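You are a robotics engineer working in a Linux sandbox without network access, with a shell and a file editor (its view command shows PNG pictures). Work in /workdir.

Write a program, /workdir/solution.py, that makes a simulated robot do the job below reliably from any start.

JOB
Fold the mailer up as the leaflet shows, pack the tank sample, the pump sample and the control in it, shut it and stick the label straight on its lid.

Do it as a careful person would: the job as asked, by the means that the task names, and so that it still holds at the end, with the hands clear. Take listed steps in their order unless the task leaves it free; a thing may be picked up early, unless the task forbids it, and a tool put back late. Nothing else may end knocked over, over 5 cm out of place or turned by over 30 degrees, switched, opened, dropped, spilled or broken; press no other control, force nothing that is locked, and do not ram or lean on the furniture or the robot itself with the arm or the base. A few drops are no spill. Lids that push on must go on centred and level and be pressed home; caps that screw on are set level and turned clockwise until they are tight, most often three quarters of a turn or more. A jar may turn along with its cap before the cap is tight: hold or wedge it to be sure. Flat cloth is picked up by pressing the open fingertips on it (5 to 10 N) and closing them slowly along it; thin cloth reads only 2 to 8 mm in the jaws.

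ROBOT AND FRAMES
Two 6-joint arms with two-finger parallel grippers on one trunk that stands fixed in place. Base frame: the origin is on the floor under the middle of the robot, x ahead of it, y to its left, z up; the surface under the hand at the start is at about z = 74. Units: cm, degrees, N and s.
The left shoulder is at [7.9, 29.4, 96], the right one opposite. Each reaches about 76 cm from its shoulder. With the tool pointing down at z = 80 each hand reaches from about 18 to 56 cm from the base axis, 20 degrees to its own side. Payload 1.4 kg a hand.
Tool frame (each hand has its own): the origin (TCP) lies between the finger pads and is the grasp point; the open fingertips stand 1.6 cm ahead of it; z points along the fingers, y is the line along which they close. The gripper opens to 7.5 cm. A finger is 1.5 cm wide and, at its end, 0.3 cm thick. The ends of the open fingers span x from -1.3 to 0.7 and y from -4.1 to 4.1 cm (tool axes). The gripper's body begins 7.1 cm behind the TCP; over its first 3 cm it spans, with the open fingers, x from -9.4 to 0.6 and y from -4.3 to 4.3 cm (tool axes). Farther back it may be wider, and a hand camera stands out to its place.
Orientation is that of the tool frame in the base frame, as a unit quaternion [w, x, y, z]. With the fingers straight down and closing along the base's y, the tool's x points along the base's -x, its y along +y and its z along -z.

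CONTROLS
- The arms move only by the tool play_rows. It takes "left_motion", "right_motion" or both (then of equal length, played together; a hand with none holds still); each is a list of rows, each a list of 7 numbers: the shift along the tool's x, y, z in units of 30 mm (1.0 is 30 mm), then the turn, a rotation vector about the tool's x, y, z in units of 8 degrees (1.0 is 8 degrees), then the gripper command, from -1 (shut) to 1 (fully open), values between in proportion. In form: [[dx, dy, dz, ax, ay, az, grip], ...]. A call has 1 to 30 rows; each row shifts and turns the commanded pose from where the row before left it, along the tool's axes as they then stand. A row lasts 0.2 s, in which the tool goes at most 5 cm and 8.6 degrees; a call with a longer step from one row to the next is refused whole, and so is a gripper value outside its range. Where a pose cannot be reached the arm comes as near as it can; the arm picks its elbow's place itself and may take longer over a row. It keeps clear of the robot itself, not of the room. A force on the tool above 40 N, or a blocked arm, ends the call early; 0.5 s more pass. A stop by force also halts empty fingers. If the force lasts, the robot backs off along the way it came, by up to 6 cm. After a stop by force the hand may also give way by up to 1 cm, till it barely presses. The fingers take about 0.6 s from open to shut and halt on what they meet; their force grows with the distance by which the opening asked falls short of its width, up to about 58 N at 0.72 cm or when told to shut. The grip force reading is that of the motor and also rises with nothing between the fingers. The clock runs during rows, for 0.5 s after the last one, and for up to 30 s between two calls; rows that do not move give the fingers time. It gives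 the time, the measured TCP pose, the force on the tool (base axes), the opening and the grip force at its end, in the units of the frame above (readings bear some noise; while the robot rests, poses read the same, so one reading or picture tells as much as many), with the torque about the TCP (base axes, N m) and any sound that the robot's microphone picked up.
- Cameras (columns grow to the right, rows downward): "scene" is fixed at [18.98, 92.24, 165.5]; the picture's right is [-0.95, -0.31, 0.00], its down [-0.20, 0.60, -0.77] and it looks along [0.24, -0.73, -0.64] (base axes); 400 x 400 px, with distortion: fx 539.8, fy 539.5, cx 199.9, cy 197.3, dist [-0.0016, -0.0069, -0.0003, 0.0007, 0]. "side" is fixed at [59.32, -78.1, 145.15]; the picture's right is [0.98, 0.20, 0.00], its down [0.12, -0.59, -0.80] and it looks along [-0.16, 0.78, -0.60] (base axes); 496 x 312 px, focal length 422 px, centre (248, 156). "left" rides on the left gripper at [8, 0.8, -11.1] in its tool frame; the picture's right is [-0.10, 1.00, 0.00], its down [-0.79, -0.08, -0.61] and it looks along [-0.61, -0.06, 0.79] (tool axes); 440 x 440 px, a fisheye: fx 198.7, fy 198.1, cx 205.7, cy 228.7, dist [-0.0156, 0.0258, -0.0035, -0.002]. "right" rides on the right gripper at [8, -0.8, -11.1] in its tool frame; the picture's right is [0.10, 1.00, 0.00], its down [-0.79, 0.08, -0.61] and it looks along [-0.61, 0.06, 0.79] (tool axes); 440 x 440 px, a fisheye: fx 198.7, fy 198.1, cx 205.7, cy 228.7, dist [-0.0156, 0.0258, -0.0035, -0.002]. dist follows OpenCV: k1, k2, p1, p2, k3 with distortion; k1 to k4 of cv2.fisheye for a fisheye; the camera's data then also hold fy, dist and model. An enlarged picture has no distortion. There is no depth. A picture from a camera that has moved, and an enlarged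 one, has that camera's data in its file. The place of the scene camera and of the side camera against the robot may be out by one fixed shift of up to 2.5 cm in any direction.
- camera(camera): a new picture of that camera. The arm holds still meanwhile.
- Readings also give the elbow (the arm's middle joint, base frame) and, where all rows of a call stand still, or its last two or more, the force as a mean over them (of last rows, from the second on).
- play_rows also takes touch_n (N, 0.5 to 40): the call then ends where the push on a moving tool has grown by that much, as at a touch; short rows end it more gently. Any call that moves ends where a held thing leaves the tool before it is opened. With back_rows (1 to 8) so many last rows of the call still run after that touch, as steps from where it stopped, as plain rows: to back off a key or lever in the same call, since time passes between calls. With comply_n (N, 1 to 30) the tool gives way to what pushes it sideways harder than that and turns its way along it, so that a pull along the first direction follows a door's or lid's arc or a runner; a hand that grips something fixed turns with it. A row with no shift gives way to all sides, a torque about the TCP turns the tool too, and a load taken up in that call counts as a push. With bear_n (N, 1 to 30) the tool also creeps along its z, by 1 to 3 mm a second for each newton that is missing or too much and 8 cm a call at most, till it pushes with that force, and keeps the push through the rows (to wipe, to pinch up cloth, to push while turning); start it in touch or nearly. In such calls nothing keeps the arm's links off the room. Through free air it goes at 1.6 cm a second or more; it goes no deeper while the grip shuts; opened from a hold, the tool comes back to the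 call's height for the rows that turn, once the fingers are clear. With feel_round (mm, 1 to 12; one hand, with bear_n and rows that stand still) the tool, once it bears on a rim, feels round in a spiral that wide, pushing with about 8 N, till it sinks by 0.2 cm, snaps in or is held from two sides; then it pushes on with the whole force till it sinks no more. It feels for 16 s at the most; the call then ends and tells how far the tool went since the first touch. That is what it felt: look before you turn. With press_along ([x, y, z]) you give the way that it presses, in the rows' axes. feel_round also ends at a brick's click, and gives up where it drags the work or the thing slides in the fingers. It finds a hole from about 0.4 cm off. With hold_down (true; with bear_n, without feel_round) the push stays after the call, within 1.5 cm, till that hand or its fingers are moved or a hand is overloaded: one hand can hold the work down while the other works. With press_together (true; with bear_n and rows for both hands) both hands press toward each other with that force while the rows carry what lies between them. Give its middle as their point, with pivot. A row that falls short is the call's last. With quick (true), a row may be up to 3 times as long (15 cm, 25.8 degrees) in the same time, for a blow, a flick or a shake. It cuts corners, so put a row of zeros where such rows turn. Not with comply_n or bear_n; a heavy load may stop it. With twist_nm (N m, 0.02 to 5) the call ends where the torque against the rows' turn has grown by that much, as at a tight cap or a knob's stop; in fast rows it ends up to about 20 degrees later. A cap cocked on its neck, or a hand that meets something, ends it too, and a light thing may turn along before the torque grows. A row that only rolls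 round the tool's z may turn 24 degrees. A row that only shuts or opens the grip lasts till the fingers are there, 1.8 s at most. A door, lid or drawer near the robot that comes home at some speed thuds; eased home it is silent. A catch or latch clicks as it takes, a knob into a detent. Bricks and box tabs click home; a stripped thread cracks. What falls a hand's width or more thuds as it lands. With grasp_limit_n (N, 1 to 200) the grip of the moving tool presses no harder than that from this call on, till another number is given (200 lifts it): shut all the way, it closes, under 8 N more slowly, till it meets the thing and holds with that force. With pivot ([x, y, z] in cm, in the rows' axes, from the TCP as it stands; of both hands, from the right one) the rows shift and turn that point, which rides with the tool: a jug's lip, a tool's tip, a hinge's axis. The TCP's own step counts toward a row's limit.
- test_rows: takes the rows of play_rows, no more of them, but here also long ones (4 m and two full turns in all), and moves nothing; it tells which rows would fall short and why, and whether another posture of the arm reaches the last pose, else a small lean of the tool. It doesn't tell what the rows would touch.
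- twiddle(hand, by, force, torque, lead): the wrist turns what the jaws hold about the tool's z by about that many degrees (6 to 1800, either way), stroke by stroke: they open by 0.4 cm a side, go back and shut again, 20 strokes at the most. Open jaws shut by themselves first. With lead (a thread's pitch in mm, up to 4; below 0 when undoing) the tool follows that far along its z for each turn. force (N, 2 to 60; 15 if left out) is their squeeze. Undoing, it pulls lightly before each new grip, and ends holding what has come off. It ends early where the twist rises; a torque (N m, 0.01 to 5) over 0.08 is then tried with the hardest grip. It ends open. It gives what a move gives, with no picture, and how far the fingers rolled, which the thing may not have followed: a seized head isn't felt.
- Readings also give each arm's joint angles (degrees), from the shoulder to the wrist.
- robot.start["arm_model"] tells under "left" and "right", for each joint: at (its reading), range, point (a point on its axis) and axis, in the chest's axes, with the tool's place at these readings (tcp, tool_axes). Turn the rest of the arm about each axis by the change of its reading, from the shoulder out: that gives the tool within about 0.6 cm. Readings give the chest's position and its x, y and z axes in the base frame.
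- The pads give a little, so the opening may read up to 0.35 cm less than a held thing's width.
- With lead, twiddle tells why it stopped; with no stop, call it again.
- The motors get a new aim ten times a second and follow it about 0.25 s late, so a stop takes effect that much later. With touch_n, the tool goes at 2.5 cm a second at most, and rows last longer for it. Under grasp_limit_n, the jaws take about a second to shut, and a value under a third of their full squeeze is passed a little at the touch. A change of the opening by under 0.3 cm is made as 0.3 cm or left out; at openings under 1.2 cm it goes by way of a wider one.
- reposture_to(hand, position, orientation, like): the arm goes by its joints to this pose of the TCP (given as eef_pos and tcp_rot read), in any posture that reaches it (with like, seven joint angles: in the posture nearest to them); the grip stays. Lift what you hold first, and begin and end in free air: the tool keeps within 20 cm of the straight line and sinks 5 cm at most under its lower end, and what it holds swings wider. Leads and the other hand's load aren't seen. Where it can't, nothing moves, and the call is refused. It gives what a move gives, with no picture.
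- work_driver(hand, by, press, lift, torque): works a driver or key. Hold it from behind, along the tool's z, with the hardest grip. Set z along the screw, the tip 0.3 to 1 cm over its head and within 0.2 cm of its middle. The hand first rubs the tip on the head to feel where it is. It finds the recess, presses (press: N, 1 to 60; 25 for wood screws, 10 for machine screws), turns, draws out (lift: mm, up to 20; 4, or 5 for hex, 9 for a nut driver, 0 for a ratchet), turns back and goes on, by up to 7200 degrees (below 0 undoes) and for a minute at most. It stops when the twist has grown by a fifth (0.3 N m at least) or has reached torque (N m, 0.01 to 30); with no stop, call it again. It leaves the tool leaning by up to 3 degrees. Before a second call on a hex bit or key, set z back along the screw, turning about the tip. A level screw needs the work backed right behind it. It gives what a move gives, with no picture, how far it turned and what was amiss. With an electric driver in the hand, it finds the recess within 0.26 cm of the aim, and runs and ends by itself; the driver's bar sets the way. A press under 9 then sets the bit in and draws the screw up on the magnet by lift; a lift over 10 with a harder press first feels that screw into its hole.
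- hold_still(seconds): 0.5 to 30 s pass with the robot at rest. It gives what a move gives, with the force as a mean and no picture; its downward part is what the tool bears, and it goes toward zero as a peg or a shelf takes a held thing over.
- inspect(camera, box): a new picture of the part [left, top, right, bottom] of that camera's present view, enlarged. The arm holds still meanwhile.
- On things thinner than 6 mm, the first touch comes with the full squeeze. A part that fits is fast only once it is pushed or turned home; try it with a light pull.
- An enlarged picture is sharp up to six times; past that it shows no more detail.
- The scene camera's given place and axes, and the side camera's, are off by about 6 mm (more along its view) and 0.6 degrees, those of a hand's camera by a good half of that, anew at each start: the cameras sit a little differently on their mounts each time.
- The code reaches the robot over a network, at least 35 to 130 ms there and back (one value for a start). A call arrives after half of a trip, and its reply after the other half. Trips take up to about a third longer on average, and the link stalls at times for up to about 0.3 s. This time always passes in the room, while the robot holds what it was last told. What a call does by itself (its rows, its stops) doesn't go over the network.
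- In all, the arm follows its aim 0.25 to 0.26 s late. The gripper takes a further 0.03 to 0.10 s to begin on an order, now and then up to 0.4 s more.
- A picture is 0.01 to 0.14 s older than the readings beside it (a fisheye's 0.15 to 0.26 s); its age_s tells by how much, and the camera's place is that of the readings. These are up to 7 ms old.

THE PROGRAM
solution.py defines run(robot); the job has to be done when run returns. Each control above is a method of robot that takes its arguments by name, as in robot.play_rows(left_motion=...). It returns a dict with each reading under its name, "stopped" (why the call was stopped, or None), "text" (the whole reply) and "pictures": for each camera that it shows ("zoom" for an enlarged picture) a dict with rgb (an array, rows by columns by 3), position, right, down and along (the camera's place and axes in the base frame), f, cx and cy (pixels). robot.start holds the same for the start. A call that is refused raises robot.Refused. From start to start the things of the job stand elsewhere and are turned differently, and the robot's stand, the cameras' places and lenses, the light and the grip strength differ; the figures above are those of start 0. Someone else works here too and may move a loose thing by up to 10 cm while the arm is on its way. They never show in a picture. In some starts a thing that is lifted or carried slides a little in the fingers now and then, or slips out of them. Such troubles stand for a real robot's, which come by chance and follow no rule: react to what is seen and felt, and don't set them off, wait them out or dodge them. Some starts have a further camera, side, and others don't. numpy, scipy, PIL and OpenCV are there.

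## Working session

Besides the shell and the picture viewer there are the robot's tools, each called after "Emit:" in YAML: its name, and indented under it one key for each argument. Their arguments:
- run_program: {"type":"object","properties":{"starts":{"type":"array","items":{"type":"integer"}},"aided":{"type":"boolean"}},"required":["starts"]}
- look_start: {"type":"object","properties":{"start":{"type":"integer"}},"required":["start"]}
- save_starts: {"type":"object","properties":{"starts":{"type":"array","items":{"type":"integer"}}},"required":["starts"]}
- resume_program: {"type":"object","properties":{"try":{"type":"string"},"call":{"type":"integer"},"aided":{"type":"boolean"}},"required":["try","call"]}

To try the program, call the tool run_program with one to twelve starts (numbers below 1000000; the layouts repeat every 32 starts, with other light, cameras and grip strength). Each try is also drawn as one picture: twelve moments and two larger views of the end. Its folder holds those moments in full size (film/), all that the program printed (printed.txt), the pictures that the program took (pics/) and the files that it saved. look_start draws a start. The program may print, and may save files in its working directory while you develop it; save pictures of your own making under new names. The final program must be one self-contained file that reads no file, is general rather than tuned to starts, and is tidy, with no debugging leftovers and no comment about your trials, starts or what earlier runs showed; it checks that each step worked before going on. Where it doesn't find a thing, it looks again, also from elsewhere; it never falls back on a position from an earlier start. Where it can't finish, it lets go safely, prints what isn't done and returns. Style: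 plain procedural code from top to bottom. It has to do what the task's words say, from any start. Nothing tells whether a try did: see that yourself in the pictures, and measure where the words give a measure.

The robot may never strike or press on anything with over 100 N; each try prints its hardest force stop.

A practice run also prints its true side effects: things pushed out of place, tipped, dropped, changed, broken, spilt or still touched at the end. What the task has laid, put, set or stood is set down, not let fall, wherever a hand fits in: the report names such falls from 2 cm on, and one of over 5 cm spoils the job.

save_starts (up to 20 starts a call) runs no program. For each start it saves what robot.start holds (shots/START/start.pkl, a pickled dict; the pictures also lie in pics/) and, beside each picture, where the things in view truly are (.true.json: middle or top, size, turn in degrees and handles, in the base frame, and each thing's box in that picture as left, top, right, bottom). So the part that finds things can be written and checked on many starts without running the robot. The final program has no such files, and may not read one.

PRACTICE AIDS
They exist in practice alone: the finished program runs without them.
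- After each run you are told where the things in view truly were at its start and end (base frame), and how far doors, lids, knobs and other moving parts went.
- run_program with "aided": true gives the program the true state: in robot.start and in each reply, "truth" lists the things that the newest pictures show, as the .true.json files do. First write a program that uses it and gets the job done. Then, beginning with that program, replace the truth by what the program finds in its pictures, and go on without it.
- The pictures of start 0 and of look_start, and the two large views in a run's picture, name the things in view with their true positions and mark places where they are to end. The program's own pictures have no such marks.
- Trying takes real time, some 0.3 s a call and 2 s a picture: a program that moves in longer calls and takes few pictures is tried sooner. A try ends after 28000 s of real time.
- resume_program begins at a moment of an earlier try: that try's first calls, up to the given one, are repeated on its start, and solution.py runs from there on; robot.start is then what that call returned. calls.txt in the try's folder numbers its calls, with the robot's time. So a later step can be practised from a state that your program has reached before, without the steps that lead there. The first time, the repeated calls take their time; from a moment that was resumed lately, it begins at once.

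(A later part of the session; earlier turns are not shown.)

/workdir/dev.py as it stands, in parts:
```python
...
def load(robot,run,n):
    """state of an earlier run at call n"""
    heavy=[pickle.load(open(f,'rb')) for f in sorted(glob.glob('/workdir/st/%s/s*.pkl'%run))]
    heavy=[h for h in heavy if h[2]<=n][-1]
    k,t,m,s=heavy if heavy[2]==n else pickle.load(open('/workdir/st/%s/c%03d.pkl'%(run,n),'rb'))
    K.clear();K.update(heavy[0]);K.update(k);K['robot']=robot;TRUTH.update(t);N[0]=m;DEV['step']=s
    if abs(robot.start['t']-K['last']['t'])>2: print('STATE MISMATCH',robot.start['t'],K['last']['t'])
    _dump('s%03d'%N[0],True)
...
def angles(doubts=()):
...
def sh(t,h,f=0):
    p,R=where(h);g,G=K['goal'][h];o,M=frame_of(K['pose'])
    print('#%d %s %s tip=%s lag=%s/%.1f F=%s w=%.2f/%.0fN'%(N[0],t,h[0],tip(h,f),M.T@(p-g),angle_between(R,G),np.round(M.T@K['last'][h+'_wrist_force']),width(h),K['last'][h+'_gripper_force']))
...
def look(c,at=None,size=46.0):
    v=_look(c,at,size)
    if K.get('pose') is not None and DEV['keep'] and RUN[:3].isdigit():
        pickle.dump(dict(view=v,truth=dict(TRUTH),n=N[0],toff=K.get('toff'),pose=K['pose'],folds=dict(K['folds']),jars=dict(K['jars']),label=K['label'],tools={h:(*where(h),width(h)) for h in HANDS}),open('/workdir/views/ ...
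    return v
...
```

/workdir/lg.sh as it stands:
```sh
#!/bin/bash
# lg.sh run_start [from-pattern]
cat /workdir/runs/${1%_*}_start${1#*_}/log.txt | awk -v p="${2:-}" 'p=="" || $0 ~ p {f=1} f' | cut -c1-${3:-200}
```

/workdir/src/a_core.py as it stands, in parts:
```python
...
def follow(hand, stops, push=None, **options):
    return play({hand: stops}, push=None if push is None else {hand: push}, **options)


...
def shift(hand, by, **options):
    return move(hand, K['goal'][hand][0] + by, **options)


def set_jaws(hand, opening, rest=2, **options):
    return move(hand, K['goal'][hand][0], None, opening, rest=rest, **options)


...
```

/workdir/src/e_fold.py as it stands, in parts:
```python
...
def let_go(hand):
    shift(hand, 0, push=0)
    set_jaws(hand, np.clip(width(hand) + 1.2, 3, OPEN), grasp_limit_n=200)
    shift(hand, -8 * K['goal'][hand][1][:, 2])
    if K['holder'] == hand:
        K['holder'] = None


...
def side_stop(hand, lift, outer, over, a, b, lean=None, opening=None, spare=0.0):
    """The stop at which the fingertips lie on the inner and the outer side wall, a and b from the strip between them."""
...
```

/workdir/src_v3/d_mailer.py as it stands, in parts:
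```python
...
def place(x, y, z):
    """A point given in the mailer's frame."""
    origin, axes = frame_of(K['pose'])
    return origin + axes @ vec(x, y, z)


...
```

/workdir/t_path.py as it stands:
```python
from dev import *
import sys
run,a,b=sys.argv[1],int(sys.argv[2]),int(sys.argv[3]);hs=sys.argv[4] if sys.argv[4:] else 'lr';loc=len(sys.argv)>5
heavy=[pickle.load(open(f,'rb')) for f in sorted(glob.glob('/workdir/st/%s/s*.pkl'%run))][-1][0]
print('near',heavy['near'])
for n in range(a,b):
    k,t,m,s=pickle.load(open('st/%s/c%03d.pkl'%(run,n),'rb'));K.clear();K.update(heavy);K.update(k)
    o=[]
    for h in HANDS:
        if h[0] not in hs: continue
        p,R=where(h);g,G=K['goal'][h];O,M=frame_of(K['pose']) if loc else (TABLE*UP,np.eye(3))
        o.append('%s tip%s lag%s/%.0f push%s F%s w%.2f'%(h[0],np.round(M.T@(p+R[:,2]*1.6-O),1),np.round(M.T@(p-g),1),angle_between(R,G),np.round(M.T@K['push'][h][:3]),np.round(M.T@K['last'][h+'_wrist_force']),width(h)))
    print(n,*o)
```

```bash
cd /workdir; python3 t_path.py 112_0 221 237 lr loc | cut -c1-200; python3 t_path.py 112_1 274 294 lr loc| cut -c1-200; python3 t_path.py 112_2 189 212 lr loc| cut -c1-200; ls runs/112_start1 runs/112_start1/film; ls views | grep '^112_[12]_' | tr '\n' ' '
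```

```text
near 25.455962920926183
221 l tip[-7.6 5.5 4.8] lag[-0.3 0.1 -0.5]/2 push[0 0 -10] F[-1 -1 10] w0.23 r tip[16 -4.9 7.5] lag[0 -0.3 -0.4]/1 push[0 0 0] F[0 1 -1] w4.72
222 l tip[-7.6 5.5 4.8] lag[-0.3 0.1 -0.5]/2 push[0 0 -10] F[0 -1 9] w0.23 r tip[25 -0.1 12.1] lag[0 -0.1 -0.1]/1 push[0 0 0] F[-1 0 0] w5.03
223 l tip[-8.7 5.6 11.4] lag[-0.2 0.1 -0.5]/1 push[0 0 0] F[0 1 -1] w0.23 r tip[25 -0.1 12] lag[0 -0.1 -0.1]/1 push[0 0 0] F[0 0 0] w5.03
224 l tip[-9.3 6 11.1] lag[-0.8 0.4 -0.8]/2 push[0 0 0] F[-2 2 -1] w0.23 r tip[21.8 0.5 5.9] lag[1.1 0.5 -0.5]/2 push[0 0 0] F[4 -2 1] w4.99
225 l tip[-8.2 5.9 5.5] lag[-0.5 0.4 0.1]/1 push[0 0 0] F[-1 -6 3] w0.23 r tip[14.4 0.3 8.1] lag[0.2 0.3 0.2]/1 push[0 0 0] F[1 0 0] w5.03
226 l tip[-8.2 5.9 4.9] lag[-0.6 0.3 -0.5]/1 push[0 0 -10] F[-3 2 7] w0.23 r tip[14.4 0.3 8.1] lag[0.2 0.3 0.2]/1 push[0 0 0] F[2 -1 2] w5.03
227 l tip[-8.2 5.9 4.9] lag[-0.6 0.3 -0.5]/1 push[0 0 -10] F[-1 0 6] w0.23 r tip[9.9 -0.3 8.7] lag[-0.3 -0.3 0.1]/1 push[-2 0 0] F[2 -1 2] w5.03
228 l tip[-8.2 5.9 4.9] lag[-0.6 0.3 -0.5]/1 push[0 0 -10] F[-2 1 6] w0.23 r tip[7.4 -0.5 6.4] lag[0.1 -0.5 -0.8]/2 push[-3 0 -3] F[3 1 1] w5.42
229 l tip[-8.2 5.9 4.9] lag[-0.6 0.3 -0.5]/1 push[0 0 -10] F[-2 0 8] w0.23 r tip[6.7 -0.5 3.7] lag[0.5 -0.5 -1]/2 push[0 0 -4] F[1 -1 2] w5.42
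230 l tip[-8.2 5.8 4.9] lag[-0.6 0.3 -0.5]/1 push[0 0 -10] F[-2 -1 7] w0.23 r tip[7.3 -1.1 1.3] lag[0.4 -1 -1.8]/3 push[0 0 -6] F[1 0 1] w4.49
231 l tip[-8.2 5.8 4.9] lag[-0.5 0.3 -0.5]/1 push[0 0 -10] F[-2 -1 8] w0.23 r tip[7.4 -1.1 1.3] lag[-0.2 -1 -1]/3 push[0 0 -5] F[-1 0 2] w2.61
232 l tip[-8.3 6 4.8] lag[-0.7 0.5 -0.6]/1 push[0 0 -10] F[-3 -1 7] w0.23 r tip[8.1 -0.8 1.3] lag[-0.3 -0.7 -0.7]/4 push[0 0 -3] F[4 -2 3] w1.33
233 l tip[-8.3 6 4.8] lag[-0.7 0.5 -0.6]/1 push[0 0 -10] F[-2 0 7] w0.23 r tip[8.1 -0.8 1.3] lag[-0.3 -0.7 -0.7]/4 push[0 0 -3] F[3 -1 3] w1.36
234 l tip[-8.3 6 4.8] lag[-0.7 0.5 -0.6]/1 push[0 0 -10] F[-3 1 8] w0.23 r tip[8.2 -0.7 1.4] lag[-0.3 -0.7 -0.6]/4 push[0 0 0] F[4 -3 1] w1.40
235 l tip[-8.3 6 4.8] lag[-0.7 0.5 -0.6]/1 push[0 0 -10] F[-3 1 9] w0.23 r tip[8.3 -0.1 1.8] lag[-0.2 -0.1 -0.2]/1 push[0 0 0] F[0 1 1] w3.00
236 l tip[-8.3 6 4.8] lag[-0.7 0.5 -0.6]/1 push[0 0 -10] F[-3 0 9] w0.23 r tip[7 -4.3 8.3] lag[-0.1 0.1 -0.4]/0 push[0 0 0] F[-5 5 -1] w3.00
near 24.881840522540738
274 l tip[-7.5 5.3 5.2] lag[-0.2 0.2 -0.5]/1 push[0 0 -10] F[0 0 10] w0.24 r tip[16.5 -4.6 7.6] lag[0.3 -0.1 -0.3]/0 push[0 0 0] F[0 0 -2] w4.74
275 l tip[-7.5 5.3 5.1] lag[-0.2 0.2 -0.5]/1 push[0 0 -10] F[0 -1 8] w0.24 r tip[25.2 -0.1 12.1] lag[0.2 -0.1 0]/1 push[0 0 0] F[-3 -4 0] w5.04
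276 l tip[-8.6 5.3 11.8] lag[-0.2 0 -0.5]/1 push[0 0 0] F[0 2 -1] w0.24 r tip[25.2 -0.1 12.1] lag[0.2 -0.1 0]/1 push[0 0 0] F[-2 -1 0] w5.04
277 l tip[-9 5.6 11.8] lag[-0.6 0.3 -0.6]/1 push[0 0 0] F[-3 2 -1] w0.24 r tip[21.9 0.4 6.1] lag[1.2 0.4 -0.3]/2 push[0 0 0] F[5 1 0] w5.02
278 l tip[-8 5.4 5.8] lag[-0.5 0.1 0.1]/1 push[0 0 0] F[-2 -1 1] w0.24 r tip[14.7 0.3 7.8] lag[0.5 0.3 0]/1 push[0 0 0] F[2 0 2] w5.04
279 l tip[-8.2 5.5 5.2] lag[-0.7 0.2 -0.6]/2 push[0 0 -10] F[-2 -2 11] w0.24 r tip[14.7 0.3 7.8] lag[0.5 0.3 0]/1 push[0 0 0] F[1 0 1] w5.04
280 l tip[-8.2 5.5 5.2] lag[-0.6 0.2 -0.6]/1 push[0 0 -10] F[-2 -2 11] w0.24 r tip[10.1 -0.2 8.6] lag[-0.1 -0.2 0]/1 push[-2 0 0] F[1 0 -1] w5.04
281 l tip[-8.2 5.5 5.2] lag[-0.6 0.2 -0.6]/2 push[0 0 -10] F[-1 -1 11] w0.24 r tip[7.5 -0.3 6.8] lag[0.3 -0.3 -0.4]/1 push[-3 0 -3] F[3 0 0] w5.44
282 l tip[-8.1 5.5 5.2] lag[-0.6 0.2 -0.6]/1 push[0 0 -10] F[-2 -2 11] w0.24 r tip[6.7 -0.2 4.5] lag[0.4 -0.2 -0.3]/1 push[0 0 -4] F[0 0 4] w5.46
283 l tip[-8.1 5.5 5.2] lag[-0.6 0.2 -0.6]/1 push[0 0 -10] F[-3 -1 11] w0.24 r tip[7.4 -1 1.4] lag[0.5 -0.9 -1.6]/3 push[0 0 -6] F[0 1 0] w4.50
284 l tip[-8.1 5.5 5.2] lag[-0.6 0.2 -0.6]/1 push[0 0 -10] F[-3 -1 10] w0.24 r tip[7.7 -1 1.3] lag[0.1 -0.9 -1]/2 push[0 0 -5] F[1 -1 1] w2.62
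285 l tip[-8.1 5.6 5.2] lag[-0.6 0.2 -0.6]/1 push[0 0 -10] F[-3 -2 9] w0.26 r tip[8.2 -0.7 1.4] lag[-0.2 -0.7 -0.7]/4 push[0 0 -3] F[5 -4 3] w1.31
286 l tip[-8.1 5.6 5.2] lag[-0.6 0.3 -0.6]/1 push[0 0 -10] F[-1 -1 11] w0.24 r tip[8.2 -0.7 1.4] lag[-0.2 -0.7 -0.7]/4 push[0 0 -3] F[5 -4 3] w1.34
287 l tip[-8.1 5.6 5.2] lag[-0.6 0.3 -0.6]/1 push[0 0 -10] F[-2 -2 12] w0.24 r tip[8.3 -0.8 1.2] lag[-0.1 -0.7 -0.8]/4 push[0 0 -12] F[3 -4 13] w1.41
288 l tip[-8.1 5.6 5.2] lag[-0.6 0.3 -0.6]/1 push[0 0 -10] F[-3 -2 10] w0.24 r tip[8.3 -0.8 0.8] lag[-0.1 -0.7 -1.2]/3 push[0 0 -18] F[2 -4 20] w1.55
289 l tip[-8.1 5.6 5.2] lag[-0.6 0.3 -0.6]/2 push[0 0 -10] F[-2 -1 10] w0.24 r tip[8.4 -0.9 0.3] lag[-0.1 -0.8 -1.7]/3 push[0 0 -24] F[3 -6 28] w1.62
290 l tip[-8 5.6 5.2] lag[-0.5 0.3 -0.6]/1 push[0 0 -10] F[-3 -5 9] w0.24 r tip[8.4 -0.6 0.9] lag[0 -0.5 -1.1]/3 push[0 0 0] F[-1 2 -3] w1.57
291 l tip[-8 5.6 5.2] lag[-0.5 0.3 -0.6]/1 push[0 0 -10] F[-2 -2 10] w0.24 r tip[8.7 -0.5 1] lag[0.3 -0.4 -1]/2 push[0 0 0] F[-2 3 -3] w2.98
292 l tip[-8 5.6 5.2] lag[-0.5 0.3 -0.6]/1 push[0 0 -10] F[-3 -2 10] w0.26 r tip[7.2 -4.2 8.6] lag[0.1 0.2 -0.1]/0 push[0 0 0] F[-1 2 -2] w2.96
293 l tip[-8 5.6 5.2] lag[-0.5 0.3 -0.6]/1 push[0 0 -10] F[-2 -2 10] w0.26 r tip[7.2 -4.2 8.6] lag[0.1 0.2 -0.1]/0 push[0 0 0] F[-1 0 -1] w2.96
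near 22.58455347230265
189 l tip[-7.8 5.1 4.8] lag[-0.2 0.1 -0.4]/1 push[0 0 -10] F[-1 0 8] w0.22 r tip[15.7 -4.7 7.3] lag[-0.2 0 -0.6]/1 push[0 0 0] F[-1 -1 -2] w4.72
190 l tip[-7.8 5.1 4.8] lag[-0.2 0 -0.4]/1 push[0 0 -10] F[0 1 9] w0.22 r tip[25 0.1 12.3] lag[0 0.1 0.1]/1 push[0 0 0] F[1 4 -1] w5.04
191 l tip[-8.8 5.2 11.5] lag[-0.1 0.1 -0.4]/1 push[0 0 0] F[0 1 -1] w0.22 r tip[25 0.1 12.3] lag[0 0 0.1]/1 push[0 0 0] F[1 1 0] w5.04
192 l tip[-9.5 5.5 11.3] lag[-0.8 0.4 -0.6]/2 push[0 0 0] F[-3 1 -2] w0.22 r tip[21.7 0.8 6.5] lag[1 0.8 0.1]/2 push[0 0 0] F[5 2 -1] w5.00
193 l tip[-8.3 5.6 5.4] lag[-0.5 0.4 0.1]/1 push[0 0 0] F[-2 2 -1] w0.22 r tip[14.5 0.9 8.6] lag[0.3 0.8 0.7]/2 push[0 0 0] F[2 0 2] w5.04
194 l tip[-8.3 5.4 4.8] lag[-0.4 0.3 -0.6]/1 push[0 0 -10] F[-3 3 5] w0.22 r tip[14.5 0.8 8.6] lag[0.3 0.8 0.7]/2 push[0 0 0] F[2 -1 3] w5.04
195 l tip[-8.3 5.4 4.8] lag[-0.4 0.3 -0.6]/1 push[0 0 -10] F[-1 -1 6] w0.22 r tip[10.1 -0.1 8.9] lag[-0.1 0 0.3]/1 push[-2 0 0] F[1 1 0] w5.04
196 l tip[-8.3 5.4 4.8] lag[-0.4 0.3 -0.6]/1 push[0 0 -10] F[-3 0 5] w0.22 r tip[7.8 -0.3 6.6] lag[0.5 -0.3 -0.5]/2 push[-3 0 -3] F[4 0 2] w5.44
197 l tip[-8.3 5.4 4.8] lag[-0.4 0.3 -0.6]/1 push[0 0 -10] F[-2 -1 6] w0.22 r tip[6.7 -0.1 4.4] lag[0.5 -0.1 -0.3]/1 push[0 0 -4] F[2 -1 4] w5.44
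198 l tip[-8.3 5.4 4.8] lag[-0.4 0.3 -0.6]/1 push[0 0 -10] F[-2 0 8] w0.22 r tip[7.6 -0.8 1.5] lag[0.7 -0.7 -1.6]/2 push[0 0 -6] F[0 0 0] w4.50
199 l tip[-8.2 5.4 4.8] lag[-0.4 0.3 -0.6]/1 push[0 0 -10] F[-2 -1 8] w0.22 r tip[7.8 -0.7 1.3] lag[0.2 -0.6 -1]/2 push[0 0 -5] F[-1 0 0] w2.63
200 l tip[-8.6 5.9 5.1] lag[-0.8 0.7 -0.3]/2 push[0 0 -10] F[1 -1 1] w0.22 r tip[7.7 -0.4 1.7] lag[-0.6 -0.3 -0.4]/6 push[0 0 -3] F[1 0 1] w1.04
201 l tip[-8.5 5.6 4.8] lag[-0.6 0.5 -0.6]/1 push[0 0 -10] F[-4 0 8] w0.22 r tip[7.9 -0.6 1.5] lag[-0.4 -0.6 -0.5]/6 push[0 0 -3] F[8 -6 4] w0.94
202 l tip[-8.5 5.6 4.8] lag[-0.6 0.5 -0.6]/1 push[0 0 -10] F[-4 2 6] w0.22 r tip[7.9 -0.6 1.5] lag[-0.4 -0.6 -0.5]/6 push[0 0 -3] F[10 -8 4] w0.94
203 l tip[-8.8 5.8 4.8] lag[-0.9 0.7 -0.6]/2 push[0 0 -10] F[-5 3 6] w0.22 r tip[7.5 -0.5 1.6] lag[-0.8 -0.4 -0.3]/8 push[0 0 -3] F[8 -5 3] w0.97
204 l tip[-8.8 5.8 4.8] lag[-0.9 0.7 -0.6]/2 push[0 0 -10] F[-4 0 8] w0.22 r tip[7.6 -0.5 1.6] lag[-0.8 -0.4 -0.4]/6 push[0 0 -3] F[2 -1 3] w1.19
205 l tip[-8.7 5.8 4.8] lag[-0.9 0.7 -0.6]/2 push[0 0 -10] F[-5 1 8] w0.22 r tip[7.7 -0.6 1.2] lag[-0.7 -0.5 -0.8]/5 push[0 0 -12] F[3 -3 11] w1.30
206 l tip[-8.7 5.8 4.8] lag[-0.9 0.7 -0.6]/2 push[0 0 -10] F[-3 0 8] w0.22 r tip[7.8 -0.5 0.9] lag[-0.6 -0.4 -1.1]/4 push[0 0 -18] F[2 -4 19] w1.51
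207 l tip[-8.7 5.8 4.8] lag[-0.9 0.7 -0.6]/2 push[0 0 -10] F[-4 1 8] w0.22 r tip[7.7 -0.6 0.3] lag[-0.7 -0.5 -1.7]/3 push[0 0 -24] F[4 -4 25] w1.58
208 l tip[-8.6 5.8 4.8] lag[-0.8 0.6 -0.6]/1 push[0 0 -10] F[-4 2 7] w0.22 r tip[7.9 -0.2 0.9] lag[-0.5 -0.1 -1.1]/3 push[0 0 0] F[2 0 -4] w1.55
209 l tip[-8.6 5.8 4.8] lag[-0.8 0.6 -0.6]/1 push[0 0 -10] F[-3 1 8] w0.22 r tip[8.4 -0.1 1.2] lag[-0.1 -0.1 -0.8]/1 push[0 0 0] F[-2 1 -2] w2.95
210 l tip[-8.6 5.8 4.8] lag[-0.8 0.6 -0.6]/1 push[0 0 -10] F[-3 1 9] w0.22 r tip[7.1 -4.4 8.2] lag[0 0 -0.4]/0 push[0 0 0] F[-3 3 -2] w2.95
211 l tip[-8.6 5.7 4.8] lag[-0.8 0.6 -0.6]/1 push[0 0 -10] F[-3 1 8] w0.22 r tip[7.1 -4.4 8.2] lag[0 0 -0.4]/0 push[0 0 0] F[0 0 -1] w2.95
runs/112_start1:
calls.txt
film
film.png
log.txt
pics
printed.txt
solution.py

runs/112_start1/film:
00_0s.png
01_26s.png
02_56s.png
03_74s.png
04_100s.png
05_130s.png
06_173s.png
07_219s.png
08_275s.png
09_346s.png
10_429s.png
11_524s.png
112_1_006_left.pkl 112_1_008_left.pkl 112_1_010_left.pkl 112_1_012_left.pkl 112_1_014_left.pkl 112_1_018_right.pkl 112_1_020_right.pkl 112_1_022_right.pkl 112_1_024_right.pkl 112_1_026_right.pkl 112_1_028_right.pkl 112_1_032_left.pkl 112_1_034_scene.pkl 112_1_035_side.pkl 112_1_036_scene.pkl 112_1_037_side.pkl 112_1_039_left.pkl 112_1_041_right.pkl 112_1_042_scene.pkl 112_1_043_side.pkl 112_1_044_left.pkl 112_1_045_right.pkl 112_1_049_scene.pkl 112_1_050_side.pkl 112_1_051_left.pkl 112_1_052_right.pkl 112_1_057_scene.pkl 112_1_058_side.pkl 112_1_059_left.pkl 112_1_060_right.pkl 112_1_062_left.pkl 112_1_074_scene.pkl 112_1_075_side.pkl 112_1_076_left.pkl 112_1_077_right.pkl 112_1_082_scene.pkl 112_1_083_side.pkl 112_1_084_left.pkl 112_1_085_right.pkl 112_1_091_scene.pkl 112_1_092_side.pkl 112_1_093_left.pkl 112_1_094_right.pkl 112_1_099_scene.pkl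 112_1_100_side.pkl 112_1_101_left.pkl 112_1_102_right.pkl 112_1_106_scene.pkl 112_1_107_side.pkl 112_1_108_left.pkl 112_1_109_right.pkl 112_1_114_scene.pkl 112_1_115_side.pkl 112_1_116_left.pkl 112_1_117_right.pkl 112_1_121_scene.pkl 112_1_122_side.pkl 112_1_123_left.pkl 112_1_124_right.pkl 112_1_129_scene.pkl 112_1_130_side.pkl 112_1_131_left.pkl 112_1_132_right.pkl 112_1_140_scene.pkl 112_1_141_side.pkl 112_1_142_left.pkl 112_1_143_right.pkl 112_1_150_scene.pkl 112_1_151_side.pkl 112_1_152_left.pkl 112_1_153_right.pkl 112_1_160_scene.pkl 112_1_161_side.pkl 112_1_162_left.pkl 112_1_163_right.pkl 112_1_170_scene.pkl 112_1_171_side.pkl 112_1_172_left.pkl 112_1_173_right.pkl 112_1_180_scene.pkl 112_1_181_side.pkl 112_1_182_left.pkl 112_1_183_right.pkl 112_1_190_scene.pkl 112_1_191_side.pkl 112_1_192_left.pkl 112_1_193_right.pkl 112_1_195_left.pkl 112_1_205_scene.pkl 112_1_206_side.pkl 112_1_207_left.pkl 112_1_208_right.pkl 112_1_222_side.pkl 112_1_223_right.pkl 112_1_227_scene.pkl 112_1_228_side.pkl 112_1_229_right.pkl 112_1_242_scene.pkl 112_1_243_side.pkl 112_1_244_right.pkl 112_1_260_side.pkl 112_1_261_right.pkl 112_1_273_side.pkl 112_1_274_right.pkl 112_1_301_scene.pkl 112_1_302_side.pkl 112_1_303_left.pkl 112_1_335_scene.pkl 112_2_006_left.pkl 112_2_008_left.pkl 112_2_010_left.pkl 112_2_012_left.pkl 112_2_014_left.pkl 112_2_018_right.pkl 112_2_020_right.pkl 112_2_022_right.pkl 112_2_024_right.pkl 112_2_026_right.pkl 112_2_028_right.pkl 112_2_032_left.pkl 112_2_034_scene.pkl 112_2_035_side.pkl 112_2_036_scene.pkl 112_2_037_side.pkl 112_2_039_left.pkl 112_2_041_right.pkl 112_2_042_scene.pkl 112_2_043_side.pkl 112_2_044_left.pkl 112_2_045_right.pkl 112_2_049_scene.pkl 112_2_050_side.pkl 112_2_051_left.pkl 112_2_052_right.pkl 112_2_057_scene.pkl 112_2_058_side.pkl 112_2_059_left.pkl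 112_2_060_right.pkl 112_2_068_scene.pkl 112_2_069_side.pkl 112_2_070_right.pkl 112_2_077_scene.pkl 112_2_078_side.pkl 112_2_079_right.pkl 112_2_086_scene.pkl 112_2_087_side.pkl 112_2_088_right.pkl 112_2_095_scene.pkl 112_2_096_side.pkl 112_2_097_right.pkl 112_2_104_scene.pkl 112_2_105_side.pkl 112_2_106_right.pkl 112_2_108_left.pkl 112_2_118_scene.pkl 112_2_119_side.pkl 112_2_120_right.pkl 112_2_134_scene.pkl 112_2_135_side.pkl 112_2_136_right.pkl 112_2_140_scene.pkl 112_2_141_side.pkl 112_2_142_right.pkl 112_2_156_scene.pkl 112_2_157_side.pkl 112_2_158_right.pkl 112_2_174_scene.pkl 112_2_175_side.pkl 112_2_176_right.pkl 112_2_188_side.pkl 112_2_189_right.pkl 112_2_219_scene.pkl 112_2_220_side.pkl 112_2_221_right.pkl 112_2_253_scene.pkl 
```

```bash
cd /workdir; RAW=1 python3 showv.py 3 400 112_1_301 112_1_302 112_1_303 112_2_219 112_2_220 112_2_221
```

```text
(no output)
```

View /workdir/v/a.png

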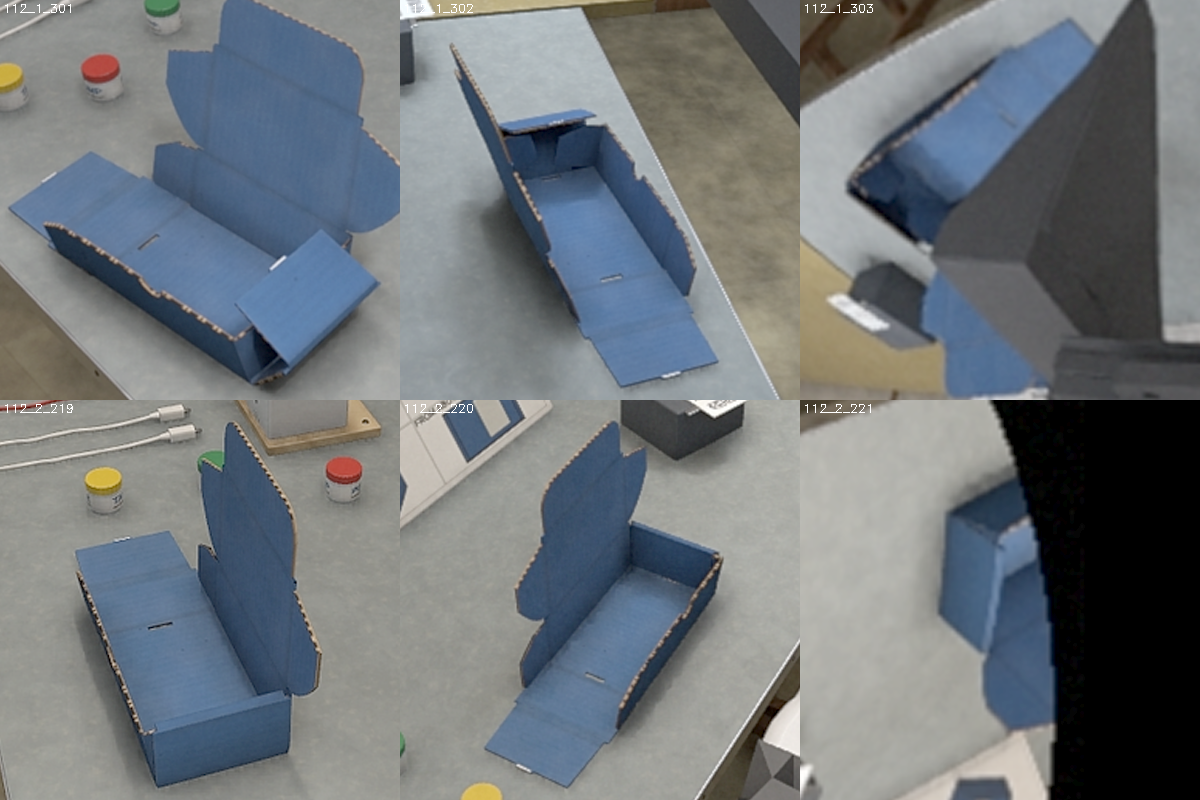

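```bash
cd /workdir; ./lg.sh 112_12 '== 3' 170; echo ------; ./lg.sh 112_29 '== 3' 170
```

```text
== 3 raise_back_wall call 136 t=180 wall=362
   #138 pump sample [56.86 16.18] err [-0.12 -0.06]
   #151 [37.6 -1 -98] err [0 0 -0.2]   fr=61(62) bk=0(-0)
   #167 [40.9 -2.3 -91] err [0 0 -0.1]   ~fr=60(61) bk=88 lid=-0(1) ~Rtop=11
== 4 stand_front_wall call 167 t=238 wall=501
   #173 [40.7 -0.1 -85] err [0.1 0 0.1]  
   #189 [41 -0.2 -84] err [0.3 0.1 -0.3]   fr=85(85) LfrE=-4(-7) RfrE=-4(-4)
== 5 fold_right_ears call 189 t=265 wall=579
   #207 [41.2 0.3 -84] err [0.3 0 -0.1]   ~fr=85(83) bk=86 ~RbkE=76(119) Rtop=1
   #220 [41.3 0.2 -84] err [0.1 -0.4 0.7] q89/69  ~fr=84(85) RfrE=85(102)
== 6 fold_right_side call 220 t=328 wall=803
   ! 231 stopped in row 6 (right hand): the held thing left the tool; the commanded pose is now the measured one
   ! 234 heard: click
== 7 fold_left_ears call 238 t=360 wall=901
   #241 [41.2 0.5 -84] err [0.2 -0.1 -0.6]  tilt 2 fr=88 bk=87(85) RfrE=89 ~RbkE=89 Router=90 Rtop=80 Rinner=99
   #254 [40.9 -1.9 -94] err [0.1 0.2 0.4]  tilt 3
   #271 [41.4 -1.9 -94] err [-0.1 0 -0.8]  tilt 2 fr=88(103) ~LbkE=80(132)
   #281 [41.6 -1.9 -95] err [-0.3 -0.1 -0.3]  tilt 2 fr=88(100) LfrE=85(80)
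== 8 fold_left_side call 281 t=421 wall=1088
   ! 292 stopped in row 2 (left hand): the held thing left the tool; the commanded pose is now the measured one
   ! 298 heard: click
== 9 pack_jars call 301 t=457 wall=1200
   #302 behind left [0.19 0.08 0.14] 2.8
   #309 [41.1 -0.4 -90] err [0.1 0 0.8]   ~LfrE=89 ~LbkE=89 ~Louter=90 ~Ltop=80 ~Linner=99
   #315 tank sample [52.3 36.8] err [-0.18 0.06]
   #324 [41.5 -0.7 -89] err [0.1 -0.2 -0.4]   bk=89(89)
   #332 tank sample [40.98 -5.4] err [-0.01 -0.24]
   #334 pump sample [55.9 27.95] err [-0.09 0]
   #343 [44.1 1.1 -101] err [0 -0.3 0.3]   bk=89(88)
   #346 behind left [0.62 -0.41 1.12] 1.9
   ! 348 the left forearm leant on something, up to 5 N
   ! 349 the left forearm leant on something, up to 6 N
   #353 pump sample [44.1 0.12] err [-0.09 -0.43]
   #355 control [47.79 30.41] err [0.01 -0.03]
   #361 [44.4 1.1 -102] err [0 -0.2 -0.2]   bk=89(88)
   #364 behind left [0.9 -0.51 1.35] 2.7
   ! 366 the left forearm leant on something, up to 6 N
   ! 367 the left forearm leant on something, up to 7 N
   ! 368 the left forearm leant on something, up to 5 N
   #371 control [46.91 4.05] err [-0.07 -0.19]
== 10 fold_right_wing call 371 t=551 wall=1422
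   #375 [44.4 1.1 -102] err [0 -0.1 -0.1]   bk=89(88) lid=-1(1)
   #377 behind left [1.55 -0.54 0.09] 4.0
== 11 shut_lid call 398 t=594 wall=1529
   #402 [44.5 0.5 -101] err [0 -0.1 0.1]   ~bk=90(89) lid=-1(0) Rwing=94
   #407 behind left [2.65 -0.48 0.62] 7.0
   ! 408 left hand out of reach, approached as far as the arm can: row 5 (row 5: joint 4 at its end (1 is at the shoulder); short by 0.7 cm and 6.0 degrees)
   ! 410 left hand out of reach, approached as far as the arm can: row 6 (row 6: joint 4 at its end (1 is at the shoulder); short by 0.6 cm and 2.0 degrees)
   ! 413 left hand out of reach, approached as far as the arm can: row 9 (row 9: joint 4 at its end (1 is at the shoulder); short by 0.6 cm and 3.0 degrees)
   ! 423 stopped in row 7 (left hand): the held thing left the tool; the commanded pose is now the measured one
   #435 [44.3 0 -102] err [0 0.2 -0.3]   tuck=29(33) Lwing=172
   #438 [44.3 0 -102] err [-0.1 0.1 0.1]   lid=24(29) tuck=29(25)
   ! 450 left hand out of reach, approached as far as the arm can: row 2 (row 2: joint 6 at its end (1 is at the shoulder); short by 2.6 cm and 1.0 degrees)
   #453 [44.5 -0.5 -101] err [0 0.1 -0.3]   lid=29(31) tuck=114 Lwing=103
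   ! 454 left hand out of reach, approached as far as the arm can: row 16 (row 16: the arm can't take that pose from this posture; short by 0.7 cm and 6.0 degrees)
   ! 455 stopped (left hand): the force on the tool passed its limit at 40 N (the readings are from after the stop); the commanded pose is now the measured one
   #456 behind left [-2.02 0.26 -4.11] 6.6
   ! 457 stopped in row 1 (left hand): the force on the tool passed its limit at 40 N (the readings are from after the stop); the commanded pose is now the measured one
TROUBLE 459 the left hand was stopped (stopped in row 1 (left hand): the force on the tool passed its limit at 40 N (the readings are from after the stop); the commanded 
   ! 462 left hand out of reach, approached as far as the arm can: row 1 (row 1: joint 4 at its end (1 is at the shoulder); short by 1.1 cm and 0.0 degrees) | stopped in 
   #472 [44.2 -0.9 -101] err [-0.1 -0.6 0.4] q85/63  bk=91(92) lid=15(13) tuck=66
TROUBLE 475 the right hand missed the lid
   ! 478 left hand out of reach, approached as far as the arm can: row 1 (row 1: the arm can't take that pose from this posture; short by 1.6 cm and 0.0 degrees) | stoppe
   #485 [48.6 2.2 -99] err [-4.5 -3.7 -1.6]  
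    fail l lag=[0 0 0]/0.2 w=4.19 push=[0 0 0 0 0 0]
------
== 3 raise_back_wall call 131 t=191 wall=389
   #135 [37.4 -0.5 -86] err [0 0 -0.3]   fr=52(52) bk=0(0)
   #151 [41.2 -2.5 -91] err [-0.1 0 0.4]   ~fr=51(52) bk=89 lid=-0(1) ~Rtop=11
== 4 stand_front_wall call 151 t=228 wall=506
   #157 [41 6.1 -80] err [0.1 0 0.5]  
   #173 [41.5 5.9 -78] err [0.1 0.1 0.3]   fr=82(82) LfrE=-1(-3) LbkE=-3 RfrE=-1(-1)
== 5 fold_right_ears call 173 t=255 wall=596
   #191 [41.6 6.4 -78] err [0.1 0.1 0.3]   ~fr=82(82) ~RbkE=79(104) Rtop=1
   #205 [41.6 6.4 -78] err [0.1 0.1 0.1]   ~fr=82(83) RfrE=84(90)
== 6 fold_right_side call 205 t=318 wall=834
   ! 216 stopped in row 4 (right hand): the held thing left the tool; the commanded pose is now the measured one
   ! 222 heard: click
== 7 fold_left_ears call 225 t=351 wall=943
   #228 [41.7 6.6 -77] err [0.1 0 -0.3]   fr=88 bk=88(87) RfrE=89 ~RbkE=89 Router=90 Rtop=79 Rinner=100
   #241 [40.6 -1.6 -89] err [0.3 0 0.6] q82/74 
   #258 [40.9 -1.6 -89] err [0.2 0.1 -0.1]   ~fr=88(90) ~LbkE=84(130)
   #267 [41.3 -2 -90] err [0.1 0 0.3]   fr=88(90) ~LfrE=94(3)
   #276 [41.4 -2 -90] err [0.1 -0.1 0.2]   fr=89(90) LfrE=88(82)
== 8 fold_left_side call 276 t=430 wall=1196
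   ! 287 heard: click | stopped in row 7 (left hand): the held thing left the tool; the commanded pose is now the measured one
== 9 pack_jars call 293 t=461 wall=1312
   #294 behind left [0.12 1.05 1.03] 9.5
   #301 [40.6 0 -90] err [0.1 -0.1 0.3]   ~lid=-3 ~LbkE=89 ~Louter=90 Ltop=80 ~Linner=99
   #307 tank sample [57.41 24.44] err [0.17 0.15]
   #315 [37.1 -2.1 -60] err [0.3 0.3 -3] q96/72  bk=90(90) lid=1
   #323 tank sample None 
   #327 tank sample None 
   #331 tank sample None 
TROUBLE 331 the tank sample is not in view
   ! 334 left hand out of reach, approached as far as the arm can: row 2 (row 2: joint 4 at its end (1 is at the shoulder); short by 3.1 cm and 0.0 degrees)
   ! 339 right hand out of reach, approached as far as the arm can: row 2 (row 2: joint 4 at its end (1 is at the shoulder); short by 1.4 cm and 0.0 degrees)
   #345 tank sample None 
   #349 tank sample None 
TROUBLE 349 the tank sample is not in view
   ! 352 left hand out of reach, approached as far as the arm can: row 2 (row 2: joint 4 at its end (1 is at the shoulder); short by 3.2 cm and 0.0 degrees)
   ! 357 right hand out of reach, approached as far as the arm can: row 2 (row 2: joint 4 at its end (1 is at the shoulder); short by 1.1 cm and 0.0 degrees)
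   #360 [45.2 -20.6 -18] err [-7.8 18.8 -45]  
    fail
```

```bash
cd /workdir; python3 t_path.py 112_12 330 354 l | cut -c1-200; python3 t_path.py 112_29 302 324 l | cut -c1-200; grep -v '^ *$' runs/112_start29/printed.txt | cut -c1-250 | head -20; ls views | grep -E '^112_(12_3[345]|29_3[012])' | tr '\n' ' '
```

```text
near 26.488311366262266
330 l tip[40.4 -3.9 10.8] lag[-0.2 0.1 -0.5]/1 push[0 0 0] F[-1 0 -2] w4.42
331 l tip[40.4 -3.9 10.8] lag[-0.2 0.1 -0.5]/1 push[0 0 0] F[-1 0 -2] w4.42
332 l tip[40.4 -3.9 10.8] lag[-0.2 0.1 -0.5]/1 push[0 0 0] F[-1 0 -2] w4.42
333 l tip[53.5 28 8] lag[0 -0.1 0.3]/1 push[0 0 0] F[0 0 1] w7.50
334 l tip[53.5 28 8] lag[0 -0.1 0.3]/1 push[0 0 0] F[0 0 1] w7.50
335 l tip[56.4 27.9 1.5] lag[-0.2 0 0.1]/0 push[0 0 0] F[-4 1 2] w5.60
336 l tip[56.8 27.9 1.6] lag[0.1 0 0.1]/1 push[0 0 0] F[-1 0 0] w3.52
337 l tip[56.4 27.9 5.4] lag[-0.4 0 -0.7]/1 push[0 0 0] F[0 0 -2] w3.52
338 l tip[46.1 17.8 5.8] lag[0 0.1 -0.2]/1 push[0 0 0] F[3 0 0] w3.50
339 l tip[46.1 17.7 3.2] lag[0 0.1 0.1]/1 push[0 0 0] F[0 0 2] w3.50
340 l tip[40.3 14.9 2.9] lag[-0.1 0.1 -0.2]/0 push[0 0 0] F[3 0 -2] w3.50
341 l tip[40.3 14.9 2.9] lag[-0.1 0.1 -0.2]/0 push[0 0 0] F[3 0 -2] w3.50
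342 l tip[40.3 14.9 2.9] lag[-0.1 0.1 -0.2]/0 push[0 0 0] F[3 0 -2] w3.50
343 l tip[40.3 14.9 2.9] lag[-0.1 0.1 -0.2]/0 push[0 0 0] F[3 0 -2] w3.50
344 l tip[42.9 0.1 8.7] lag[-0.2 0 0]/0 push[0 0 0] F[-4 3 0] w3.50
345 l tip[43.7 -0.4 3.7] lag[0 0 0]/0 push[0 0 0] F[2 0 3] w3.50
346 l tip[43.9 -0.4 3.8] lag[0.1 0 0.1]/0 push[0 0 0] F[-2 0 -1] w3.50
347 l tip[43.7 -0.5 3.6] lag[0.6 -0.5 1]/2 push[0 0 0] F[-6 5 2] w3.50
348 l tip[44.6 -0.9 3.4] lag[1.4 -0.9 1.5]/4 push[0 0 -2] F[-6 3 4] w3.50
349 l tip[44.5 -0.8 3.5] lag[1.3 -0.8 1.6]/4 push[0 0 0] F[-5 3 2] w4.42
350 l tip[43 2 10.9] lag[-0.1 0.1 -0.4]/1 push[0 0 0] F[0 0 0] w4.42
351 l tip[43 2 10.9] lag[-0.1 0.1 -0.4]/1 push[0 0 0] F[0 0 0] w4.42
352 l tip[43 2 10.9] lag[-0.1 0.1 -0.4]/1 push[0 0 0] F[0 0 0] w4.42
353 l tip[43 2 10.9] lag[-0.1 0.1 -0.4]/1 push[0 0 0] F[0 0 0] w4.42
near 27.820735300347234
302 l tip[35.9 12.2 16.3] lag[0 0 -0.3]/0 push[0 0 0] F[0 -1 -1] w7.49
303 l tip[35.9 12.2 16.3] lag[0 0 -0.3]/0 push[0 0 0] F[0 -2 0] w7.49
304 l tip[35.9 12.2 16.3] lag[0 0 -0.3]/0 push[0 0 0] F[0 -1 0] w7.49
305 l tip[35.9 12.2 16.3] lag[0 0 -0.2]/0 push[0 0 0] F[0 0 -1] w7.49
306 l tip[54.7 24 7.9] lag[0 -0.2 0.3]/0 push[0 0 0] F[-1 0 1] w7.49
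307 l tip[54.7 24 7.9] lag[0 -0.2 0.3]/0 push[0 0 0] F[-1 0 1] w7.49
308 l tip[58 24.4 1.5] lag[-0.2 -0.1 0]/0 push[0 0 0] F[-6 0 1] w5.58
309 l tip[58.3 24.3 1.6] lag[0.1 -0.1 0.1]/0 push[0 0 0] F[2 0 0] w3.46
310 l tip[57.8 24.3 2] lag[-0.5 0 -1.1]/1 push[0 0 0] F[-3 1 -1] w3.46
311 l tip[45.3 18.5 2.8] lag[-0.1 0.3 -0.3]/1 push[0 0 0] F[3 0 -2] w3.46
312 l tip[45.3 18.5 2.8] lag[-0.1 0.3 -0.3]/1 push[0 0 0] F[2 0 -2] w3.46
313 l tip[39.4 15.6 2.8] lag[-0.2 0.1 -0.3]/1 push[0 0 0] F[-2 1 1] w3.46
314 l tip[39.4 15.6 2.8] lag[-0.2 0.1 -0.3]/1 push[0 0 0] F[-2 1 1] w3.46
315 l tip[39.4 15.6 2.8] lag[-0.2 0.1 -0.3]/1 push[0 0 0] F[-2 1 1] w3.46
316 l tip[39.1 -6.5 9.2] lag[0.2 0 0.5]/1 push[0 0 0] F[3 0 0] w3.46
317 l tip[39.2 -7 2.9] lag[0.3 -0.5 0.3]/1 push[0 0 0] F[0 0 0] w3.46
318 l tip[38.5 -6 1.5] lag[-0.4 0.5 -0.3]/1 push[0 0 -2] F[0 0 2] w3.46
319 l tip[38.7 -6 1.5] lag[-0.2 0.5 -0.3]/0 push[0 0 0] F[-1 1 0] w4.46
320 l tip[37.7 -4.7 10.8] lag[-0.2 0.2 -0.5]/1 push[0 0 0] F[0 1 -1] w4.46
321 l tip[37.7 -4.7 10.8] lag[-0.2 0.2 -0.5]/1 push[0 0 0] F[0 1 -1] w4.46
322 l tip[37.7 -4.7 10.8] lag[-0.2 0.2 -0.5]/1 push[0 0 0] F[0 1 -1] w4.46
323 l tip[37.7 -4.7 10.8] lag[-0.2 0.2 -0.5]/1 push[0 0 0] F[0 1 -1] w4.46
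pack_jars TROUBLE 331 the tank sample is not in view
pack_jars TROUBLE 349 the tank sample is not in view
112_12_330_left.pkl 112_12_331_scene.pkl 112_12_332_side.pkl 112_12_334_left.pkl 112_12_341_scene.pkl 112_12_342_side.pkl 112_12_343_right.pkl 112_12_351_left.pkl 112_12_352_scene.pkl 112_12_353_side.pkl 112_12_355_left.pkl 112_29_300_side.pkl 112_29_301_left.pkl 112_29_307_left.pkl 112_29_314_scene.pkl 112_29_315_side.pkl 112_29_321_left.pkl 112_29_322_scene.pkl 112_29_323_side.pkl 112_29_325_left.pkl 112_29_326_scene.pkl 112_29_327_side.pkl 112_29_329_scene.pkl 
```

```bash
cd /workdir; cat > solution.py <<'E'
import sys; sys.path.insert(0,'/workdir')
from dev import *
def see(t):
    for c in ('scene','side'): look(c,place(8,0,3),18)
    DEV['shown']={};sh(t,'right');angles()
def run(robot):
    load(robot,'112_1',282);hand='right'
    see('start')
    for a, b in ((90, 125), (125, 155), (155, 180)):
        follow(hand, [side_stop(hand, 0, 90, over, 4, 3.8) for over in np.linspace(a, b, 4)[1:]], speed=1, turning=4,
               push=-(3 + 4 * sin(b)) * UP, rest=1)
        see(b)
    set_jaws(hand, 0, grasp_limit_n=10, rest=4);see('shut')
    for force in (12, 18, 24):
        shift(hand, 0, push=-force * UP, rest=2);see(force)
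    let_go(hand);see('free')
E
```

```text
(no output)
```

Emit:
resume_program:
  try: "112_start1"
  call: 282
  aided: true

```text
start 1: the program ran to its end; ended at 450 s after 28 calls; force stops 0; side effects: lab box back is still touched; lab box lid is still touched; lab box left dust is still touched; lab box left back ear is still touched; picture: runs/113_start1/film.png
truly, at the start (base frame, cm): mailer middle [50.8, -9.8, 74.1], turned 74.0 degrees; tank sample middle [50.9, 18.1, 75.7], turned 72.0 degrees; mailer inside top [50.4, -9.7, 74.3], turned 74.0 degrees; pump sample middle [48.7, 26.4, 75.7], turned -85.0 degrees; control middle [58.1, 19.2, 75.7], turned -99.0 degrees; label middle [55.6, -37.4, 81.5], turned -83.0 degrees; mailer left lid wing middle [32.8, -14.9, 74.1], turned to 0.0 degrees (shut 90.0, open 0.0); mailer left back ear middle [40.3, -18.0, 74.1], turned to 0.0 degrees (shut 90.0, open 0.0); red lead middle [43.4, 56.0, 74.2]; mailer lid middle [35.5, -5.4, 74.1], turned to -0.0 degrees (shut 90.0, open 0.0); mailer left outer wall middle [47.6, -21.1, 74.1], turned to -0.0 degrees (shut 90.0, open 0.0); mailer back wall middle [43.1, -7.6, 74.1], turned to -0.0 degrees (shut 90.0, open 0.0); mailer left wall top middle [46.7, -24.2, 74.1], turned to -0.0 degrees (shut 90.0, open 0.0); white lead middle [43.4, 44.0, 74.2]; mailer left inner wall middle [45.8, -27.3, 74.1], turned to -0.0 degrees (shut 90.0, open 0.0); mailer tuck flap middle [28.3, -3.4, 74.1], turned to -0.0 degrees (shut 90.0, open 0.0)
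truly, at the end (base frame, cm): mailer middle [41.5, -1.7, 74.2], turned -85.0 degrees; tank sample middle [41.4, 31.6, 75.7], turned 71.0 degrees; mailer inside top [41.9, -1.7, 74.4], turned -85.0 degrees; pump sample middle [48.7, 26.4, 75.7], turned -85.0 degrees; control middle [59.2, 31.3, 75.7], turned -99.0 degrees; label middle [55.6, -37.4, 81.5], turned -83.0 degrees; mailer left back ear middle [45.6, 9.5, 76.9], turned to 2.2 degrees (shut 90.0, open 0.0); mailer left lid wing middle [46.0, 8.6, 85.0], turned to 1.7 degrees (shut 90.0, open 0.0); mailer right inner wall middle [42.4, -11.5, 80.6], turned to 63.4 degrees (shut 90.0, open 0.0); mailer right front ear middle [38.9, -10.8, 77.3], turned to 82.3 degrees (shut 90.0, open 0.0); mailer left outer wall middle [40.4, 10.0, 74.2], turned to 0.8 degrees (shut 90.0, open 0.0); mailer right wall top middle [42.6, -14.1, 79.2], turned to 41.2 degrees (shut 90.0, open 0.0); mailer right outer wall middle [42.4, -12.3, 76.6], turned to 51.5 degrees (shut 90.0, open 0.0); mailer back wall middle [46.7, -1.2, 77.1], turned to 87.4 degrees (shut 90.0, open 0.0); mailer left wall top middle [40.1, 13.2, 74.2], turned to 0.4 degrees (shut 90.0, open 0.0); mailer front wall middle [35.9, -2.2, 77.0], turned to 81.5 degrees (shut 90.0, open 0.0)
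truly, parts that move: mailer left lid wing turns from 90 (shut) to 0 (open) degrees: 0 at the start, -2.4 to 2.6 on the way, 1.7 at the end; mailer left back ear turns from 90 (shut) to 0 (open) degrees: 0 at the start, -4.4 to 4.1 on the way, 2.2 at the end; mailer lid turns from 90 (shut) to 0 (open) degrees: -0 at the start, -0.8 to 2 on the way, 0.4 at the end; mailer left outer wall turns from 90 (shut) to 0 (open) degrees: -0 at the start, -0 to 1.1 on the way, 0.8 at the end; mailer back wall turns from 90 (shut) to 0 (open) degrees: -0 at the start, -1.6 to 129.8 on the way, 87.4 at the end; mailer left wall top turns from 90 (shut) to 0 (open) degrees: -0 at the start, -0 to 0.7 on the way, 0.4 at the end; mailer left inner wall turns from 90 (shut) to 0 (open) degrees: -0 at the start, -0.1 to -0 on the way, -0.1 at the end; mailer tuck flap turns from 90 (shut) to 0 (open) degrees: -0 at the start, -0 to 0.3 on the way, 0.2 at the end
#284 start r tip=[6.66 -0.22 4.49] lag=[0.42 -0.21 -0.26]/0.8 F=[0 0 4] w=5.46/0N
   #284 [41.5 -1.6 -84] err [-0.2 -0.6 -0.2]   ~fr=82 bk=88 RfrE=90 RbkE=90 Router=90 Rtop=67 Rinner=23
#287 125 r tip=[7.51 -1 1.41] lag=[0.59 -0.95 -1.66]/2.7 F=[0 -1 1] w=4.50/0N
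   #287 [41.5 -1.6 -84] err [-0.2 -0.6 -0.2]   fr=81 bk=88 RfrE=90 RbkE=90 Router=90 Rtop=68 Rinner=84
#290 155 r tip=[7.53 -1.01 1.36] lag=[-0.08 -0.97 -0.97]/2.0 F=[-1 2 -2] w=2.62/1N
   #290 [41.5 -1.6 -84] err [-0.2 -0.6 -0.2]   fr=81 bk=88 RfrE=89 RbkE=89 Router=89 Rtop=68 Rinner=97
#293 180 r tip=[8.22 -0.78 1.38] lag=[-0.18 -0.73 -0.63]/4.4 F=[7 -6 5] w=1.30/24N
   #293 [41.7 -1.7 -83] err [-0.4 -0.5 -1.2]   fr=81 bk=88 RfrE=90 RbkE=90 Router=90 Rtop=71 Rinner=109
#296 shut r tip=[8.23 -0.77 1.41] lag=[-0.17 -0.72 -0.6]/4.3 F=[5 -4 2] w=1.33/13N
   #296 [41.7 -1.7 -83] err [-0.4 -0.5 -1.2]   fr=81 bk=88 RfrE=90 RbkE=90 Router=90 Rtop=71 Rinner=109
#299 12 r tip=[8.28 -0.82 1.23] lag=[-0.13 -0.76 -0.79]/4.0 F=[5 -5 14] w=1.39/13N
   #299 [41.7 -1.7 -83] err [-0.4 -0.5 -1.2]   fr=81 bk=88 RfrE=90 RbkE=90 Router=90 Rtop=71 Rinner=109
#302 18 r tip=[8.3 -0.82 0.84] lag=[-0.13 -0.76 -1.17]/3.2 F=[1 -6 21] w=1.55/14N
   #302 [41.7 -1.7 -83] err [-0.4 -0.5 -1.2]   fr=81 bk=88 RfrE=90 RbkE=90 Router=90 Rtop=72 Rinner=108
#305 24 r tip=[8.4 -0.85 0.26] lag=[-0.04 -0.79 -1.75]/3.0 F=[3 -7 26] w=1.63/11N
   #305 [41.7 -1.7 -83] err [-0.4 -0.5 -1.2]   fr=81 bk=88 RfrE=90 RbkE=90 Router=90 Rtop=72 Rinner=108
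#310 free r tip=[7.14 -4.14 8.5] lag=[0.07 0.21 -0.12]/0.3 F=[-2 5 -1] w=2.98/0N
   #310 [41.5 -1.7 -85] err [-0.2 -0.5 0.8]   fr=82 bk=87 RfrE=82 ~RbkE=89 Router=52 Rtop=41 Rinner=63
```

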